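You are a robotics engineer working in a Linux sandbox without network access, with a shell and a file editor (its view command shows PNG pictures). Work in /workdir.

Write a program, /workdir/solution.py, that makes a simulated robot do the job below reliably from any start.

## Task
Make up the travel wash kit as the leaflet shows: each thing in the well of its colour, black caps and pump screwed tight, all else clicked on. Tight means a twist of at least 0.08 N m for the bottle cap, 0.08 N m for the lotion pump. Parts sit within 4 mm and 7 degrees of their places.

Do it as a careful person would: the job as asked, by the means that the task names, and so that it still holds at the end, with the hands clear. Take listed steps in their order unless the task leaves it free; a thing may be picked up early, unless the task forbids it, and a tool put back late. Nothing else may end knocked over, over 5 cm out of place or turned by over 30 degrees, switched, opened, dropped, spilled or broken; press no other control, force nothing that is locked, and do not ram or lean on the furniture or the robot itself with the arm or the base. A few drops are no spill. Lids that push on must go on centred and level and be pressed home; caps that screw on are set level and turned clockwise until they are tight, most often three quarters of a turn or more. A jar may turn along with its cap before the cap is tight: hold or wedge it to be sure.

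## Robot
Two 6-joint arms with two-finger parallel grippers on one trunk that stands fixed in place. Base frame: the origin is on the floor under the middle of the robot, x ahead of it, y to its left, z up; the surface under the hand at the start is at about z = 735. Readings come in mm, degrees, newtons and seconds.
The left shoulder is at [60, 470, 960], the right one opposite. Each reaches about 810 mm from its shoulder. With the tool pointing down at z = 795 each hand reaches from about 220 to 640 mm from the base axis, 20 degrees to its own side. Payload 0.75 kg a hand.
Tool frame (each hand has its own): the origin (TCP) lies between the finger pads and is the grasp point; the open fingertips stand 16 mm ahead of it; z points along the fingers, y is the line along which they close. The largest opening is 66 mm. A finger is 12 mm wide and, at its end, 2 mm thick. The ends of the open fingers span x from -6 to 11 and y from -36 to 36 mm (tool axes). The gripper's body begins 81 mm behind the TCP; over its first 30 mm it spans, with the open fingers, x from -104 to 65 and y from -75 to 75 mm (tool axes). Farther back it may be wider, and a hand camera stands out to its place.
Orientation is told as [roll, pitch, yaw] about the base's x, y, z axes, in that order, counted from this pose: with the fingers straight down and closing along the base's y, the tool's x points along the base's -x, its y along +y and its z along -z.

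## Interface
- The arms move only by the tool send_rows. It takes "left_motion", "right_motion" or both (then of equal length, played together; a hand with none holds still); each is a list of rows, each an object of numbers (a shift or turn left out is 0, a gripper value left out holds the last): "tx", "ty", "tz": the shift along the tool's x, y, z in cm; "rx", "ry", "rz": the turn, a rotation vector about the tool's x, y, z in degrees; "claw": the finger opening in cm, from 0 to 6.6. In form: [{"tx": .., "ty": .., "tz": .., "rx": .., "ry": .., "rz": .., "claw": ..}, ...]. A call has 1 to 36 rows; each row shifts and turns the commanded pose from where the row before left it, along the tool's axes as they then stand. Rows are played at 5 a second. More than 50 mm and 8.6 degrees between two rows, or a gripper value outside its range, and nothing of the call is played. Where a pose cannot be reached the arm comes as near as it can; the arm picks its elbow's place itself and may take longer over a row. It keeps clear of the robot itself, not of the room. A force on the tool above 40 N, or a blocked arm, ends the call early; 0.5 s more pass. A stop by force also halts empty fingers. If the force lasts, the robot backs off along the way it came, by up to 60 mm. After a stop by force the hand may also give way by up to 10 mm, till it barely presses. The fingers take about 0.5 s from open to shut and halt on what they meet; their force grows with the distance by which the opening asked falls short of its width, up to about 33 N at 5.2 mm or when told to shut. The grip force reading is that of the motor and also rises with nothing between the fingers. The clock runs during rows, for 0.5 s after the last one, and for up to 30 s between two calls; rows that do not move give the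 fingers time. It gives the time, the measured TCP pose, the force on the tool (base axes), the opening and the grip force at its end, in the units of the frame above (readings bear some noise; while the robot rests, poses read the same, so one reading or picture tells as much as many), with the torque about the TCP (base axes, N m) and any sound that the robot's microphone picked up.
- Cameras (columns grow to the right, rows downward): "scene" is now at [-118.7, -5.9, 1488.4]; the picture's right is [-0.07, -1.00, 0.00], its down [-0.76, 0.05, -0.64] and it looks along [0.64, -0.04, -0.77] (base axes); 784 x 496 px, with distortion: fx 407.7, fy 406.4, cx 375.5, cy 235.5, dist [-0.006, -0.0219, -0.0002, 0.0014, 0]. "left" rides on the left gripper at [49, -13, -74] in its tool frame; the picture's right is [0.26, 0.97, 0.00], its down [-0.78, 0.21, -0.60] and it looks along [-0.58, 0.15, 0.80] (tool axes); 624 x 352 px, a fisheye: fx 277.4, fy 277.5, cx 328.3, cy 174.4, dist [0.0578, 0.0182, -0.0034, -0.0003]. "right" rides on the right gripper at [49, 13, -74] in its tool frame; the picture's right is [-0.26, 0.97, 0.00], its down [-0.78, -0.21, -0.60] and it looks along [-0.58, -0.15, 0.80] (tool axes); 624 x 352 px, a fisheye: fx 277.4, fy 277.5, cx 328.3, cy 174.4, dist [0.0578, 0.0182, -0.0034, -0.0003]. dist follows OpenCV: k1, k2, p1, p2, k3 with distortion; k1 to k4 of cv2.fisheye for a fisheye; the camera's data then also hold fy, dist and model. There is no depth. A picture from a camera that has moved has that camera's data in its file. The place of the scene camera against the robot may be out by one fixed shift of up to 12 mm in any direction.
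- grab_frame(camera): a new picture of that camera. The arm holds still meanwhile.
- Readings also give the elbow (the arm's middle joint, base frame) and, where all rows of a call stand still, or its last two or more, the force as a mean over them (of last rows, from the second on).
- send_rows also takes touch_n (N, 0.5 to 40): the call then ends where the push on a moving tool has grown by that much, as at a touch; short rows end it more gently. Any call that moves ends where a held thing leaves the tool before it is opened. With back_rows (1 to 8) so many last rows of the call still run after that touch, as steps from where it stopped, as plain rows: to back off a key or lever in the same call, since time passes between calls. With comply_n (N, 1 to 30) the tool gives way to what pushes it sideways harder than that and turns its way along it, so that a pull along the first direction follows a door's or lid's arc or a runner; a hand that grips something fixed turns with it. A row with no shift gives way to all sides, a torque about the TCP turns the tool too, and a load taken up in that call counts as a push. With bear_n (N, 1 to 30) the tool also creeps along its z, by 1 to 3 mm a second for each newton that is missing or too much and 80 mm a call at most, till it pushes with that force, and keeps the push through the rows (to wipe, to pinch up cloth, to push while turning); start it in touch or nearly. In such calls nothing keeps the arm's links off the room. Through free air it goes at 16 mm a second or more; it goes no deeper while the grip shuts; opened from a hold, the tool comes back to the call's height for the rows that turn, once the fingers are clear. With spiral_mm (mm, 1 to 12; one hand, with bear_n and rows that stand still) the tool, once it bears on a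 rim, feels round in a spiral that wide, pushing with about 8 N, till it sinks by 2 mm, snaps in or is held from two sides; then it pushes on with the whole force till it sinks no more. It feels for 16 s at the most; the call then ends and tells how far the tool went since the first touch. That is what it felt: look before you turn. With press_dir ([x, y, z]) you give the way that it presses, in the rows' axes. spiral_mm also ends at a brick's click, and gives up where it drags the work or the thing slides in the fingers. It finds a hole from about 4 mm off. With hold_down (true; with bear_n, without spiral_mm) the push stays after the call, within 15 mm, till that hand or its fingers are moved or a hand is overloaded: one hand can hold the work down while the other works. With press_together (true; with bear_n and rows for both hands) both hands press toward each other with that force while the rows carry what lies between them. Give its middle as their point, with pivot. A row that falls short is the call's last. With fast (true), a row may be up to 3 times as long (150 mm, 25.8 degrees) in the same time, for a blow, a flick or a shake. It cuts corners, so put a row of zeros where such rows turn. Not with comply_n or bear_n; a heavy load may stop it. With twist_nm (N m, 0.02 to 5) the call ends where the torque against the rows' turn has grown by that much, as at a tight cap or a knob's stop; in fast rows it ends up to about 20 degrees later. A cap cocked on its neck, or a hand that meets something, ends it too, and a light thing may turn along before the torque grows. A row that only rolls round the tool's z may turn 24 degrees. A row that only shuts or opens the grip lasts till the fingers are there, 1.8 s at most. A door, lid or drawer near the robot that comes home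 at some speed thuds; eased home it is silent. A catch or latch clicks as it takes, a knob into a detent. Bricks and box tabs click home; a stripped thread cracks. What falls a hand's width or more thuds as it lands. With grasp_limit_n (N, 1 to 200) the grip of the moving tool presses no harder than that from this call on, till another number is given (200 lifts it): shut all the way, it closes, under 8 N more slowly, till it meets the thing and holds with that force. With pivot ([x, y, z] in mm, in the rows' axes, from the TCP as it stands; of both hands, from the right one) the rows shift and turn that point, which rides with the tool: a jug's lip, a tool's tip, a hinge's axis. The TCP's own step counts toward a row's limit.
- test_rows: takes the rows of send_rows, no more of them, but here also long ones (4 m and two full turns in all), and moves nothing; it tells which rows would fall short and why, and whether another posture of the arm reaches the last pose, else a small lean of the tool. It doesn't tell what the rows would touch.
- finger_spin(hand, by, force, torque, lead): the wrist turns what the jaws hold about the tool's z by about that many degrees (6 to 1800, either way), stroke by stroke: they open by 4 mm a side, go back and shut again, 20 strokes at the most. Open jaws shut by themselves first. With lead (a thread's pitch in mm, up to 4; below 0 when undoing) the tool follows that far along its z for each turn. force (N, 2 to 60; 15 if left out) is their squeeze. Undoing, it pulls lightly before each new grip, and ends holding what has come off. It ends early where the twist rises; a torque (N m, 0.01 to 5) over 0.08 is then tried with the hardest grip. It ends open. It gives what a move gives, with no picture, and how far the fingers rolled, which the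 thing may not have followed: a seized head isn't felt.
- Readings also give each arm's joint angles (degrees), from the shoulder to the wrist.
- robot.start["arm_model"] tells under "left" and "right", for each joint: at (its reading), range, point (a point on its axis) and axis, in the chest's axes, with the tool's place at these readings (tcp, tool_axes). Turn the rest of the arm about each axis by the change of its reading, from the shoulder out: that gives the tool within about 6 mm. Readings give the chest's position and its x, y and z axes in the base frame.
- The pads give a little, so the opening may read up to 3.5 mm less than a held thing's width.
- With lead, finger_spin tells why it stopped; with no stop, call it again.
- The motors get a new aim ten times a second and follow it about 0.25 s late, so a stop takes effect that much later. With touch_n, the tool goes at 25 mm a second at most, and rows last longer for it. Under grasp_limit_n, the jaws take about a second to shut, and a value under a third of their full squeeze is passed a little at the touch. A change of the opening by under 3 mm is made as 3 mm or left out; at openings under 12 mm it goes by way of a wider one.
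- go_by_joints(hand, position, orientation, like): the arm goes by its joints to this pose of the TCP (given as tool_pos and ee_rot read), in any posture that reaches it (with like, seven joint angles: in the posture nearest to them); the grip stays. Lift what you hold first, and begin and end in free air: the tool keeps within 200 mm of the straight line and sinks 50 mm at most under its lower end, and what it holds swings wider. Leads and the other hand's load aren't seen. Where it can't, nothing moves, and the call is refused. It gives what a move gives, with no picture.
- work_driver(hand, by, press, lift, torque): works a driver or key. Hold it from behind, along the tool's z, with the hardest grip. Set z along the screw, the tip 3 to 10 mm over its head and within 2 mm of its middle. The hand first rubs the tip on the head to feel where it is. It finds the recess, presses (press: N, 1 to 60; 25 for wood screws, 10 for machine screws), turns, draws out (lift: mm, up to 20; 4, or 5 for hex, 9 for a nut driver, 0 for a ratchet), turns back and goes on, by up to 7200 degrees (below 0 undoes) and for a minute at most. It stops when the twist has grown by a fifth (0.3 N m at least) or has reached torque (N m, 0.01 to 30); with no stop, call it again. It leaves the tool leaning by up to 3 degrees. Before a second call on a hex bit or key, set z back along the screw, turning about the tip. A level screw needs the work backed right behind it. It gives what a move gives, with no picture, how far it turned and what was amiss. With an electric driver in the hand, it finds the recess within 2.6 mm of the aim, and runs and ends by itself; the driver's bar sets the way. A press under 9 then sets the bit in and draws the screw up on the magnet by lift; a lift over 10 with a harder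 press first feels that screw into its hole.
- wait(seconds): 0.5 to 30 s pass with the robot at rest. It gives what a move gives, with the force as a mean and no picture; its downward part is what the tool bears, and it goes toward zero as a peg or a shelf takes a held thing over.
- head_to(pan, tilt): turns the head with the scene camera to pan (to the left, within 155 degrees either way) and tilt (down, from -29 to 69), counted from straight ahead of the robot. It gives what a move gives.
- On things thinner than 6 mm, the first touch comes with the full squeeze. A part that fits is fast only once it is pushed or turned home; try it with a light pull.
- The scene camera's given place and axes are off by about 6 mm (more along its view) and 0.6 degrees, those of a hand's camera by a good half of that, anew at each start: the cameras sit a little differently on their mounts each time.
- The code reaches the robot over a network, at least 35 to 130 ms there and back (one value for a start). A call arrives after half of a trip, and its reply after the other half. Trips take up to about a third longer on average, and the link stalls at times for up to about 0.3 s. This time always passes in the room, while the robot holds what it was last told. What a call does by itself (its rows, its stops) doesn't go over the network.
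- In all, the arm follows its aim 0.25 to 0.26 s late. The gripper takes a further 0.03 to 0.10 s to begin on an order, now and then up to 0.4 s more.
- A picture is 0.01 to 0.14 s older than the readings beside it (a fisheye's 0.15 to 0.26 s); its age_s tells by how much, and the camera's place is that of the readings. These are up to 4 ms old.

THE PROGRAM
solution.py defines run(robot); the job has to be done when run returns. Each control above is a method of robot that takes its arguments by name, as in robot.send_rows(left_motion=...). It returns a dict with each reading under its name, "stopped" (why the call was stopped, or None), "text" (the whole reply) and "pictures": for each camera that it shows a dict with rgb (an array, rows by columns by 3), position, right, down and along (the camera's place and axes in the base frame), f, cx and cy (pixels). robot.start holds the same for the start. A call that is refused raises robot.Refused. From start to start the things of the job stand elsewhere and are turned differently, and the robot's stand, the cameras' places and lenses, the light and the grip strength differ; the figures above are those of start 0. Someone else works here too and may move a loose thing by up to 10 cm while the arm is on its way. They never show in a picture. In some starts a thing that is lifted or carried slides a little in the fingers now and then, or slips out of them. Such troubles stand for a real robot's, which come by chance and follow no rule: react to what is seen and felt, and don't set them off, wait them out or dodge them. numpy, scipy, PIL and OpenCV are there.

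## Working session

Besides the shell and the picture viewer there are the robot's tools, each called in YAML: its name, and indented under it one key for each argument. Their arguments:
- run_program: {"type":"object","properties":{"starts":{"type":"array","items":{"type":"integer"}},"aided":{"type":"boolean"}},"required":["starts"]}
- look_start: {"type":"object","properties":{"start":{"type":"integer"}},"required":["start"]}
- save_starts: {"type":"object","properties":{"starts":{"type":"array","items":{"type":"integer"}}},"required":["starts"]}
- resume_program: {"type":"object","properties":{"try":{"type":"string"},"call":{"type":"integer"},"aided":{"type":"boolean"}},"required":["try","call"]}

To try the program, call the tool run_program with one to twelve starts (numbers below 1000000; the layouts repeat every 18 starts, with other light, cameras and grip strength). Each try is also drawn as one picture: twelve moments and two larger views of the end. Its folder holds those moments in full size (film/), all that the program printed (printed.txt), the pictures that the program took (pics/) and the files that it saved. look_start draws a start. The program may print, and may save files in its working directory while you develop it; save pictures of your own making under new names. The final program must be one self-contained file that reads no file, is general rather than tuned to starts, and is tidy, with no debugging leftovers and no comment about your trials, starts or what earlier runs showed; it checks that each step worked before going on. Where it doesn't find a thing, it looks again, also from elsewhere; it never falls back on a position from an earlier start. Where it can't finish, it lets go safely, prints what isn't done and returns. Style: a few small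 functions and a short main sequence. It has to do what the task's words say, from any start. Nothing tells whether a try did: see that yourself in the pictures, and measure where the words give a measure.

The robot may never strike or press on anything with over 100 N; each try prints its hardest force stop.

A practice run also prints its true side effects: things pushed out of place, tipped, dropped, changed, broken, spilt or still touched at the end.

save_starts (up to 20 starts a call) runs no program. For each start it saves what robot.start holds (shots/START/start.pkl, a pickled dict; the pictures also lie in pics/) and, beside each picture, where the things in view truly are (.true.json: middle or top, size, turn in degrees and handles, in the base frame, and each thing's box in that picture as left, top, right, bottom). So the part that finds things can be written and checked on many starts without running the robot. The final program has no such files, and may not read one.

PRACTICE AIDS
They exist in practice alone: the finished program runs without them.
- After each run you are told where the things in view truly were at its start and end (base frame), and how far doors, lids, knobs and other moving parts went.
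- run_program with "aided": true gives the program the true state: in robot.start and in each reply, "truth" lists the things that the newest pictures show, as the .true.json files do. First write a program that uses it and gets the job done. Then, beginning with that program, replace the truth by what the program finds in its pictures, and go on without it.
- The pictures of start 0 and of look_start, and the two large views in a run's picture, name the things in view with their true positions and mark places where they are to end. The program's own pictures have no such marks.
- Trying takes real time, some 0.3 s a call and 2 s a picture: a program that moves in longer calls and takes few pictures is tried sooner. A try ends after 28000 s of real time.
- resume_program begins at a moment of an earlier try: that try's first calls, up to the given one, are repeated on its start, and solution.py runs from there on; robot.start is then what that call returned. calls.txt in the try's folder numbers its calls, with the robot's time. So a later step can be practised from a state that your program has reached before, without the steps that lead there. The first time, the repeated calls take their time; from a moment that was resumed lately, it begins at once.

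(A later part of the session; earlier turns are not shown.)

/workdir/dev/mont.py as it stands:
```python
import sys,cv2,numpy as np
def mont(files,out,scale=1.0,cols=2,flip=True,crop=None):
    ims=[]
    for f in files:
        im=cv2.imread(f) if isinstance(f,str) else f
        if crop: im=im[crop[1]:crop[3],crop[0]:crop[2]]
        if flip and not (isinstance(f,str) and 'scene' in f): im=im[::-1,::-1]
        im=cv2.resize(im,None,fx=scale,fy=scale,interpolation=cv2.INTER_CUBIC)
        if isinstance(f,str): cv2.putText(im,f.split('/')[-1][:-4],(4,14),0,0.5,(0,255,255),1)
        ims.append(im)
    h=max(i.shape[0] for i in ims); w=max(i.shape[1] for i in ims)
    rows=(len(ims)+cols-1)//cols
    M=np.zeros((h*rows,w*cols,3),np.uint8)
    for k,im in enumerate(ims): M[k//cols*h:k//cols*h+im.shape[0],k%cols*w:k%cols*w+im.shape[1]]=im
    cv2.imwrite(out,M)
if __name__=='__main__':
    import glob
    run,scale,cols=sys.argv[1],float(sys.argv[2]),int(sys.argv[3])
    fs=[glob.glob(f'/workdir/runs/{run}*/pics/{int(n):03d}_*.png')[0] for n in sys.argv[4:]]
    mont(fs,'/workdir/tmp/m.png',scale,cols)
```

View /workdir/tmp/m1.png

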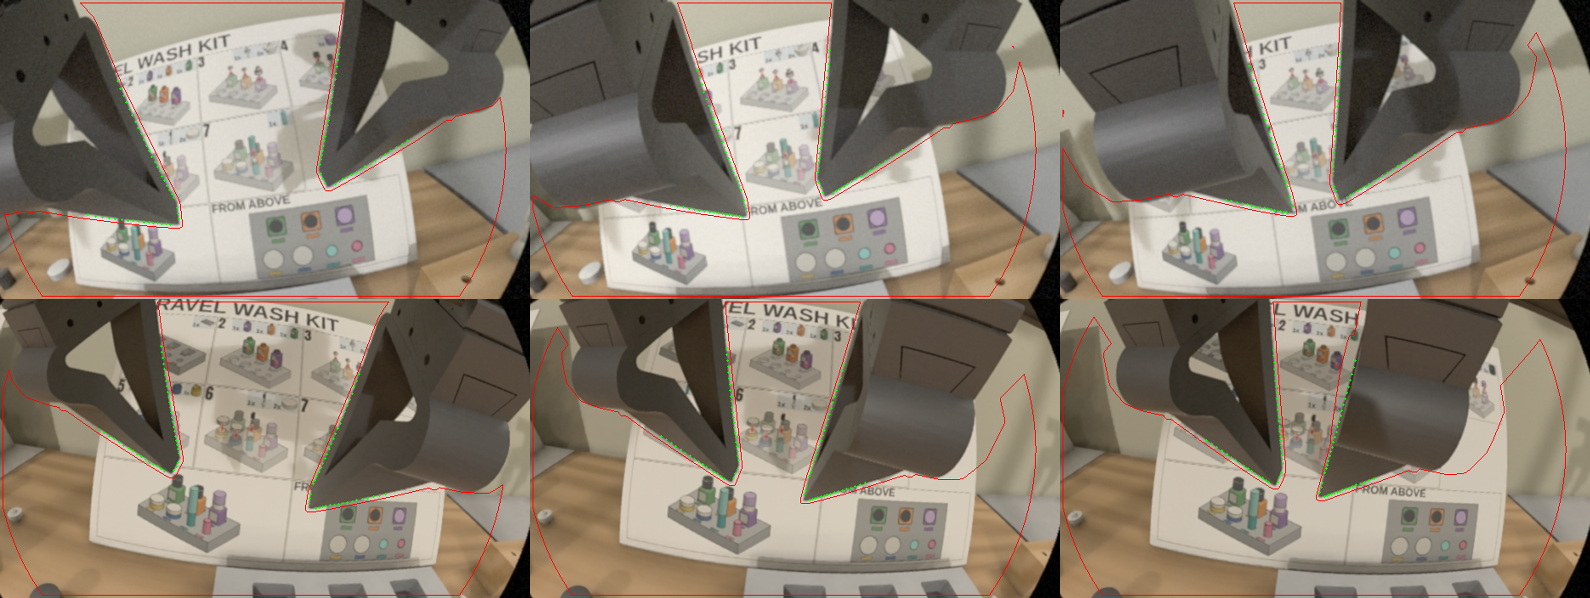

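```bash
cd /workdir && ls && wc -l src/* dev/*.py && cat src/a_geometry.py
```

```text
dev
pics
runs
shots
solution.py
src
start0
tmp
  137 src/a_geometry.py
  151 src/b_view.py
   64 src/c_caddy.py
   34 src/d_hand.py
   14 dev/a1.py
   15 dev/a2.py
   70 dev/a3.py
   33 dev/a4.py
   15 dev/a5.py
   12 dev/a6.py
   13 dev/a7.py
   35 dev/a8.py
   17 dev/a9.py
   18 dev/b1.py
   31 dev/b2.py
   45 dev/b3.py
   15 dev/b4.py
   49 dev/base0.py
   20 dev/cam0.py
   25 dev/e1.py
   40 dev/e2.py
   57 dev/e3.py
   47 dev/fit0.py
   24 dev/kin0.py
   13 dev/lib.py
   20 dev/mont.py
 1014 total
"""Makes up the travel wash kit in the order of its leaflet.

Lengths are in mm, angles in degrees, forces in N; poses are 4 x 4 matrices in the base frame.
"""
import itertools
from dataclasses import dataclass, field

import cv2
import numpy as np
from scipy.optimize import least_squares
from scipy.spatial.transform import Rotation

TABLE_Z = 735.0
X, Y, Z = np.eye(3)


# ---------------------------------------------------------------- poses

def pose(p=(0, 0, 0), R=np.eye(3)):
    T = np.eye(4)
    T[:3, :3], T[:3, 3] = R, p
    return T


def turn(axis, angle):
    x, y, z = axis
    K = np.array([[0, -z, y], [z, 0, -x], [-y, x, 0]])
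    a = np.radians(angle)
    return np.eye(3) + np.sin(a) * K + (1 - np.cos(a)) * K @ K


def from_rotvec(v):
    angle = np.linalg.norm(v)
    return turn(v / angle, angle) if angle > 1e-9 else np.eye(3)


def to_rotvec(R):
    return np.degrees(Rotation.from_matrix(R).as_rotvec())


def inverse(T):
    return pose(-T[:3, :3].T @ T[:3, 3], T[:3, :3].T)


def apply(T, points):
    return np.asarray(points, float) @ T[:3, :3].T + T[:3, 3]


def shifted(T, by):
    return pose(T[:3, 3] + by, T[:3, :3])


def nudged(T, step):
    """T shifted by step[:3] and turned about its own origin by step[3:], both in its own axes."""
    return T @ pose(step[:3], from_rotvec(np.asarray(step[3:6], float)))


def between(A, B, share):
    R = A[:3, :3] @ from_rotvec(to_rotvec(A[:3, :3].T @ B[:3, :3]) * share)
    return pose(A[:3, 3] + share * (B[:3, 3] - A[:3, 3]), R)


def unit(v):
    return v / (np.linalg.norm(v, axis=-1, keepdims=True) + 1e-12)


def heading(v):
    return np.degrees(np.arctan2(v[1], v[0]))


def tilt(T):
    return np.degrees(np.arccos(np.clip(T[2, 2], -1, 1)))


def gap(A, B):
    return np.linalg.norm(A[:3, 3] - B[:3, 3])


# ---------------------------------------------------------------- arm kinematics

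SHOULDER = {"left": np.array([60.0, 470, 960]), "right": np.array([60.0, -470, 960])}
UPPER_ARM, FOREARM, HAND, ELBOW_SET = 305.85, 300.05, 199.65, 11.24
JOINT_LOW = np.array([-170, -100, 26, -168, -100, -170])
JOINT_HIGH = np.array([170, 66, 174, 168, 120, 170])
DOWN = np.diag([-1.0, 1, -1])


def hand_axes(yaw, lean=0.0):
    """Tool axes with the fingers leaning from straight down toward the heading yaw."""
    return turn(Z, yaw) @ turn(Y, -lean) @ DOWN


def chain(side, q):
    """The tool's pose, and a point on and the direction of each joint's axis."""
    waist = turn(Z, q[0])
    elbow = SHOULDER[side] + waist @ turn(Y, q[1] + ELBOW_SET)[:, 2] * UPPER_ARM
    forearm = waist @ turn(Y, q[1] + q[2]) @ turn(Z, q[3])
    wrist = elbow + forearm[:, 2] * FOREARM
    R = forearm @ turn(Y, q[4]) @ turn(Z, q[5])
    points = np.array([SHOULDER[side], SHOULDER[side], elbow, wrist, wrist, wrist])
    axes = np.array([Z, waist[:, 1], waist[:, 1], forearm[:, 2], forearm[:, 1], R[:, 2]])
    return pose(wrist + R[:, 2] * HAND, R), points, axes


def forward(side, q):
    return chain(side, q)[0]


def backward(side, T, near=np.zeros(6)):
    """Joint angles for a tool pose, with the forearm's roll nearest to that in near; None if out of reach."""
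    wrist = T[:3, 3] - T[:3, 2] * HAND - SHOULDER[side]
    d = np.linalg.norm(wrist)
    if not 60 < d < UPPER_ARM + FOREARM:
        return None
    slope = np.arccos(wrist[2] / d)
    upper = np.degrees(slope - np.arccos((UPPER_ARM ** 2 + d * d - FOREARM ** 2) / (2 * UPPER_ARM * d))) - ELBOW_SET
    fore = np.degrees(slope + np.arccos((FOREARM ** 2 + d * d - UPPER_ARM ** 2) / (2 * FOREARM * d)))
    M = (turn(Z, heading(wrist)) @ turn(Y, fore)).T @ T[:3, :3]
    bend = np.degrees(np.arccos(np.clip(M[2, 2], -1, 1)))
    options = [np.array([heading(wrist), upper, fore - upper, heading(s * M[:2, 2]), s * bend,
                         heading([-s * M[2, 0], s * M[2, 1]])]) for s in (1, -1)]
    return min(options, key=lambda q: abs(q[3] - near[3]))


def joint_torques(side, q, force, at):
    """Torques (N m) that make the arm push with this force at this point."""
    _, points, axes = chain(side, q)
    return np.cross(axes, at - points) @ force / 1000


def weight_torques(side, q):
    """Torques (N m) of a kilogram in the middle of each link."""
    T, points, _ = chain(side, q)
    middles = (points[1:4] + [points[2], points[3], T[:3, 3]]) / 2
    return sum(joint_torques(side, q, -9.81 * Z, m) * (np.arange(6) < n) for m, n in zip(middles, (2, 3, 6)))
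```

```bash
cd /workdir && cat src/b_view.py src/c_caddy.py src/d_hand.py dev/lib.py
```

```text
# ---------------------------------------------------------------- pictures

class View:
    """A picture with its lens and the pose T of its camera."""

    def __init__(self, picture):
        self.rgb = cv2.GaussianBlur(np.asarray(picture["rgb"], np.float32), (0, 0), 0.6)
        self.size = np.array(self.rgb.shape[1::-1])
        axes = np.column_stack([picture["right"], picture["down"], picture["along"]])
        self.T = pose(picture["position"], Rotation.from_matrix(axes).as_matrix())
        self.focal = np.array([picture["f"], picture["fy"]])
        self.centre = np.array([picture["cx"], picture["cy"]])
        self.dist = np.array(picture["dist"], float)
        self.fisheye = picture["model"] == "fisheye"
        self.clear = np.ones(self.rgb.shape[:2], np.float32)

    @property
    def eye(self):
        return self.T[:3, 3]

    def pixels(self, points):
        return self.project((points - self.eye) @ self.T[:3, :3])

    def project(self, local):
        k = self.dist
        if self.fisheye:
            r = np.hypot(local[..., 0], local[..., 1]) + 1e-9
            a = np.arctan2(r, local[..., 2])
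            s = np.minimum(a * a, 2.5)
            xy = local[..., :2] * (a * (1 + s * (k[0] + s * (k[1] + s * (k[2] + s * k[3])))) / r)[..., None]
        else:
            depth = np.maximum(local[..., 2], 1.0)
            x, y = local[..., 0] / depth, local[..., 1] / depth
            s = np.minimum(x * x + y * y, 2.0)
            grow = 1 + s * (k[0] + s * (k[1] + s * k[4]))
            xy = np.stack([x * grow + 2 * k[2] * x * y + k[3] * (s + 2 * x * x),
                           y * grow + 2 * k[3] * x * y + k[2] * (s + 2 * y * y)], -1)
        return xy * self.focal + self.centre

    def sees(self, points):
        return sample(self.clear, self.pixels(points)) > 0.99

    def paint(self, image, points, value):
        """Fills the convex hull of the points in an image."""
        uv = np.clip(self.pixels(points), -2000, 2000).astype(np.int32)
        cv2.fillConvexPoly(image, cv2.convexHull(uv), value)


def sample(image, uv):
    """Interpolated values at pixel positions of any shape; 0 outside the image."""
    flat = uv.reshape(-1, 2).astype(np.float32)
    padded = np.vstack([flat, np.zeros((512 - len(flat) % 512, 2), np.float32)]).reshape(-1, 512, 2)
    values = cv2.remap(image, padded, None, cv2.INTER_LINEAR).reshape(-1, *image.shape[2:])
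    return values[:len(flat)].reshape(uv.shape[:-1] + image.shape[2:])


# ---------------------------------------------------------------- fitting a model's edges to a picture

def find_edges(view, edges, reach, likeness=None):
    """Looks across each edge (point, direction, outward normal) for the step in the picture.

    Returns where it lies, the normal in the picture, whether the place is in sight and whether a step
    was found. With likeness, a map of the model's colour, only steps with that colour inside count.
    """
    points, along, outward = edges[:, 0], edges[:, 1], edges[:, 2]
    uv = view.pixels(points)
    tangent = unit(view.pixels(points + 0.2 * along) - uv)
    normal = tangent[:, ::-1] * [1, -1]
    normal *= np.where(np.sum(normal * (view.pixels(points + 0.2 * outward) - uv), 1) < 0, -1, 1)[:, None]
    offsets = np.arange(-reach - 2, reach + 2.01, 0.5)
    across = uv[:, None] + offsets[:, None] * normal[:, None]
    profile = sum(sample(view.rgb, across + k * tangent[:, None]) for k in (-1, 0, 1)) / 3
    step = np.linalg.norm(profile[:, 4:] - profile[:, :-4], axis=2)
    across, offsets = across[:, 2:-2], offsets[2:-2]
    peak = np.zeros(step.shape, bool)
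    peak[:, 1:-1] = (step[:, 1:-1] >= step[:, 2:]) & (step[:, 1:-1] >= step[:, :-2]) & (step[:, 1:-1] > 5)
    score = peak * np.sqrt(step) * np.exp(-0.5 * (offsets / reach) ** 2) * (sample(view.clear, across) > 0.99)
    if likeness is not None:
        inside, outside = (sample(likeness, across + k * normal[:, None]) for k in (-2, 2))
        score *= (inside > 0.15) * (inside + np.maximum(inside - outside, 0))
    best = np.clip(score.argmax(1), 1, len(offsets) - 2)
    a, b, c = (step[np.arange(len(best)), best + k] for k in (-1, 0, 1))
    offset = offsets[best] + np.clip(0.25 * (a - c) / np.minimum(a - 2 * b + c, -1e-6), -0.5, 0.5)
    in_sight = sample(view.clear, uv) > 0.99
    return uv + offset[:, None] * normal, normal, in_sight, in_sight & (score.max(1) > 0)


def robust_fit(errors, spread, scale, start):
    """The parameters that bring errors(parameters) to zero, in spite of outliers, with a prior spread."""
    free = np.flatnonzero(spread)
    x = np.array(start, float)
    for k in range(8):
        r = errors(x)
        if k % 4 == 0:
            J = np.column_stack([(errors(x + 0.01 * np.eye(len(x))[i]) - r) / 0.01 for i in free])
        weight = 1 / (1 + (r / scale) ** 2) / max(scale, 0.7) ** 2
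        prior = np.asarray(spread, float)[free] ** -2
        x[free] -= np.linalg.solve(J.T @ (J * weight[:, None]) + np.diag(prior), J.T @ (r * weight) + prior * x[free])
    return x


def fit(views, outline, guess, spread, reaches=(6, 4, 3, 2), colour=None):
    """The pose at which outline(eye) lies on the pictures' edges, and the share of it that was found.

    spread tells how far the pose may be from guess along and about its own axes; 0 holds it.
    """
    T, share, count = guess, 0.0, 0
    for reach in reaches:
        matches, in_sight = [], 0
        for view in views:
            edges = outline(apply(inverse(T), view.eye))
            if len(edges):
                likeness = view.likeness(colour) if colour else None
                uv, normal, seen, found = find_edges(view, placed(T, edges), reach, likeness)
                matches.append((view, edges[found, 0], uv[found], normal[found]))
                in_sight += seen.sum()
        if sum(len(m[1]) for m in matches) < 8:
            return guess, 0.0, 0

        def errors(x):
            return np.concatenate([np.sum((v.pixels(apply(nudged(guess, x), P)) - uv) * n, 1) for v, P, uv, n in matches])

        start = inverse(guess) @ T
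        x = robust_fit(errors, spread, reach / 5, np.r_[start[:3, 3], to_rotvec(start[:3, :3])])
        T, count = nudged(guess, x), np.sum(np.abs(errors(x)) < 1.0)
        share = count / in_sight
    return T, share, count


def placed(T, edges):
    moved = edges @ T[:3, :3].T
    moved[:, 0] += T[:3, 3]
    return moved


def line_edges(a, b, outward, step=4.0):
    n = max(2, round(np.linalg.norm(b - a) / step) + 1)
    return np.array([[a + s * (b - a), unit(b - a), outward] for s in np.linspace(0, 1, n)])


def rectangle_edges(centre, half, corner, axes=(X, Y)):
    sides = [(s * half[i] * axes[i] + centre, (half[1 - i] - corner) * axes[1 - i], s * axes[i])
             for i in (0, 1) for s in (1, -1)]
    return np.vstack([line_edges(middle - run, middle + run, out) for middle, run, out in sides])


def circle_edges(centre, radius, n=24):
    out = np.array([turn(Z, 360 * k / n)[:, 0] for k in range(n)])
    return np.stack([centre + radius * out, np.cross(Z, out), out], 1)


# ---------------------------------------------------------------- the caddy
# Its frame lies in the middle of its top: x to the right, y away from the robot.

CADDY_HALF, CADDY_HEIGHT = np.array([115.0, 65.0]), 32.0
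WELLS = {  # colour: x, y, half width, y of its colour bar, the bar's colour against the caddy's grey
    "green": (-66, 34, 17.55, 6.25, (0.45, 0.9, 0.45)), "orange": (0, 34, 17.55, 6.25, (1.4, 0.8, 0.4)),
    "purple": (66, 34, 17.55, 6.25, (0.8, 0.5, 1.0)), "yellow": (-80, -29, 19.5, -56.7, (1.4, 1.15, 0.45)),
    "blue": (-24, -29, 19.5, -56.7, (0.35, 0.5, 1.0)), "teal": (32, -29, 10.4, -56.7, (0.3, 0.9, 0.85)),
    "pink": (82, -29, 10.4, -56.7, (1.4, 0.7, 0.85))}


def caddy_edges():
    edges = [rectangle_edges(0 * X, CADDY_HALF, 3)]
    for x, y, half, bar_y, _ in WELLS.values():
        middle = np.array([x, y, 0.0])
        edges.append(rectangle_edges(middle, (half, half), 5) if y > 0 else circle_edges(middle, half))
        edges.append(rectangle_edges(np.array([x, bar_y, 0.0]), (11.9, 3.4), 2.5))
    return np.vstack(edges)


CADDY_EDGES = caddy_edges()


def plane_grid(half, step):
    x, y = np.meshgrid(np.arange(-half[0], half[0] + 0.1, step), np.arange(-half[1], half[1] + 0.1, step))
    return np.stack([x, y, 0 * x], -1)


def caddy_picture(grid):
    x, y = grid[..., 0], grid[..., 1]
    picture = np.ones(grid.shape, np.float32)
    for wx, wy, half, bar_y, colour in WELLS.values():
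        picture[(np.maximum(abs(x - wx), abs(y - wy)) if wy > 0 else np.hypot(x - wx, y - wy)) < half] = 0.45
        picture[(abs(x - wx) < 12) & (abs(y - bar_y) < 3.5)] = colour
    return picture


def details(picture):
    """What is left of a picture without its brightness, its colour cast and its broad shadows."""
    log = np.log(picture + 0.15 * np.median(picture) + 1e-3).astype(np.float32)
    fine = cv2.GaussianBlur(log, (0, 0), 1.0) - cv2.GaussianBlur(log, (0, 0), 5.0)
    return np.clip(2 * fine - fine.mean(2, keepdims=True), -0.4, 0.4)


def search_caddy(view, around, margin, yaws, scales):
    """The caddy's rough pose, from matching its top against the picture seen from above."""
    model = details(caddy_picture(plane_grid(CADDY_HALF, 2.0)))
    grid = plane_grid(CADDY_HALF + margin, 2.0)
    best = (-1.0, around)
    for yaw, scale in itertools.product(yaws, scales):
        T = pose(view.eye + (around[:3, 3] - view.eye) * scale, around[:3, :3] @ turn(Z, yaw))
        uv = view.pixels(apply(T, grid))
        seen = cv2.erode(sample(view.clear, uv), np.ones((5, 5)))[..., None]
        match = cv2.matchTemplate(details(sample(view.rgb, uv)) * seen, model, cv2.TM_CCORR)
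        _, score, _, (column, row) = cv2.minMaxLoc(match)
        if score > best[0]:
            best = (score, T @ pose(np.r_[2.0 * np.array([column, row]) - margin, 0]))
    return best[1]


def fit_caddy(view, guess, spread=(8, 8, 8, 5, 5, 5), reaches=(6, 4, 3, 2)):
    return fit([view], lambda eye: CADDY_EDGES, guess, spread, reaches)


# ---------------------------------------------------------------- the fingers
# Given for the finger on the tool's +y side, with y counted from its gripping face.

FINGER_PIECES = [
    [(-1, 0, 17.3), (8.9, 0, 17.3), (8.9, 1.6, 17.3), (-1, 1.6, 17.3), (-19.2, 5, -35), (14.5, 5, -35),
     (19.8, 24, -35), (-12, 24, -35)],
    [(-19.2, 5, -35), (-25, 7, -54), (-22, 8, -60), (-12, 30, -60), (15, 5, -33), (20, 25, -34), (20, 8, -80),
     (20, 34, -80), (-5, 8, -80)],
    [(x, y, z) for x, z in ((14, -33), (21, -37), (25, -44), (25.5, -51), (22.5, -58), (14, -60)) for y in (5.5, 32)]]


def finger_points(points, width, side):
    return (np.array(points, float) + [0, width / 2, 0]) * [1, side, 1]


def finger_edges(width):
    lines = [((-2.0, 0.19, 14), (-19.13, 4.95, -35), -X), ((9.5, 2.86, 14), (16.56, 17.59, -20.3), X),
             ((1.5, 0, 17.15), (6.5, 0, 17.25), Z)]
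    return np.vstack([line_edges(*finger_points([a, b], width, side), out, 2.5)
                      for a, b, out in lines for side in (1, -1)])


def hide_fingers(view, tool, width):
    """Marks what the fingers and the rim of the fisheye hide."""
    hidden = np.zeros(view.rgb.shape[:2], np.uint8)
    for piece, side in itertools.product(FINGER_PIECES, (1, -1)):
        corners = apply(tool, finger_points(piece, width, side))
        view.paint(hidden, np.linspace(corners[:, None], corners[None], 5).reshape(-1, 3), 1)
    rows, columns = np.indices(hidden.shape)
    hidden[np.hypot(columns - view.centre[0], rows - view.centre[1]) > 1.09 * view.focal[0]] = 1
    hidden[[0, -1]] = hidden[:, [0, -1]] = 1
    view.clear = 1 - cv2.dilate(hidden, np.ones((5, 5))).astype(np.float32)


import glob, pickle, sys, time, json
for _f in sorted(glob.glob('/workdir/src/*.py')): exec(compile(open(_f).read(), _f, 'exec'))
sys.path.insert(0,'/workdir/dev')
from mont import mont
np.set_printoptions(precision=2, suppress=True, linewidth=200)
def reading_pose(side, r):
    return pose(r[side+'_tool_pos'], Rotation.from_euler('xyz', r[side+'_ee_rot'], degrees=True).as_matrix() @ DOWN)
def reading_q(side, r):
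    q=np.delete(np.array(r[side+'_joint angles']),2)*([-1,1,1,-1,1,-1] if side=='left' else 1)
    return q
def truth_caddy(truth):
    t=[t for t in truth if 'caddy' in t['name']][0]
    return pose(np.array(t['centre'])+[0,0,16],turn(Z,t['yaw']))
```

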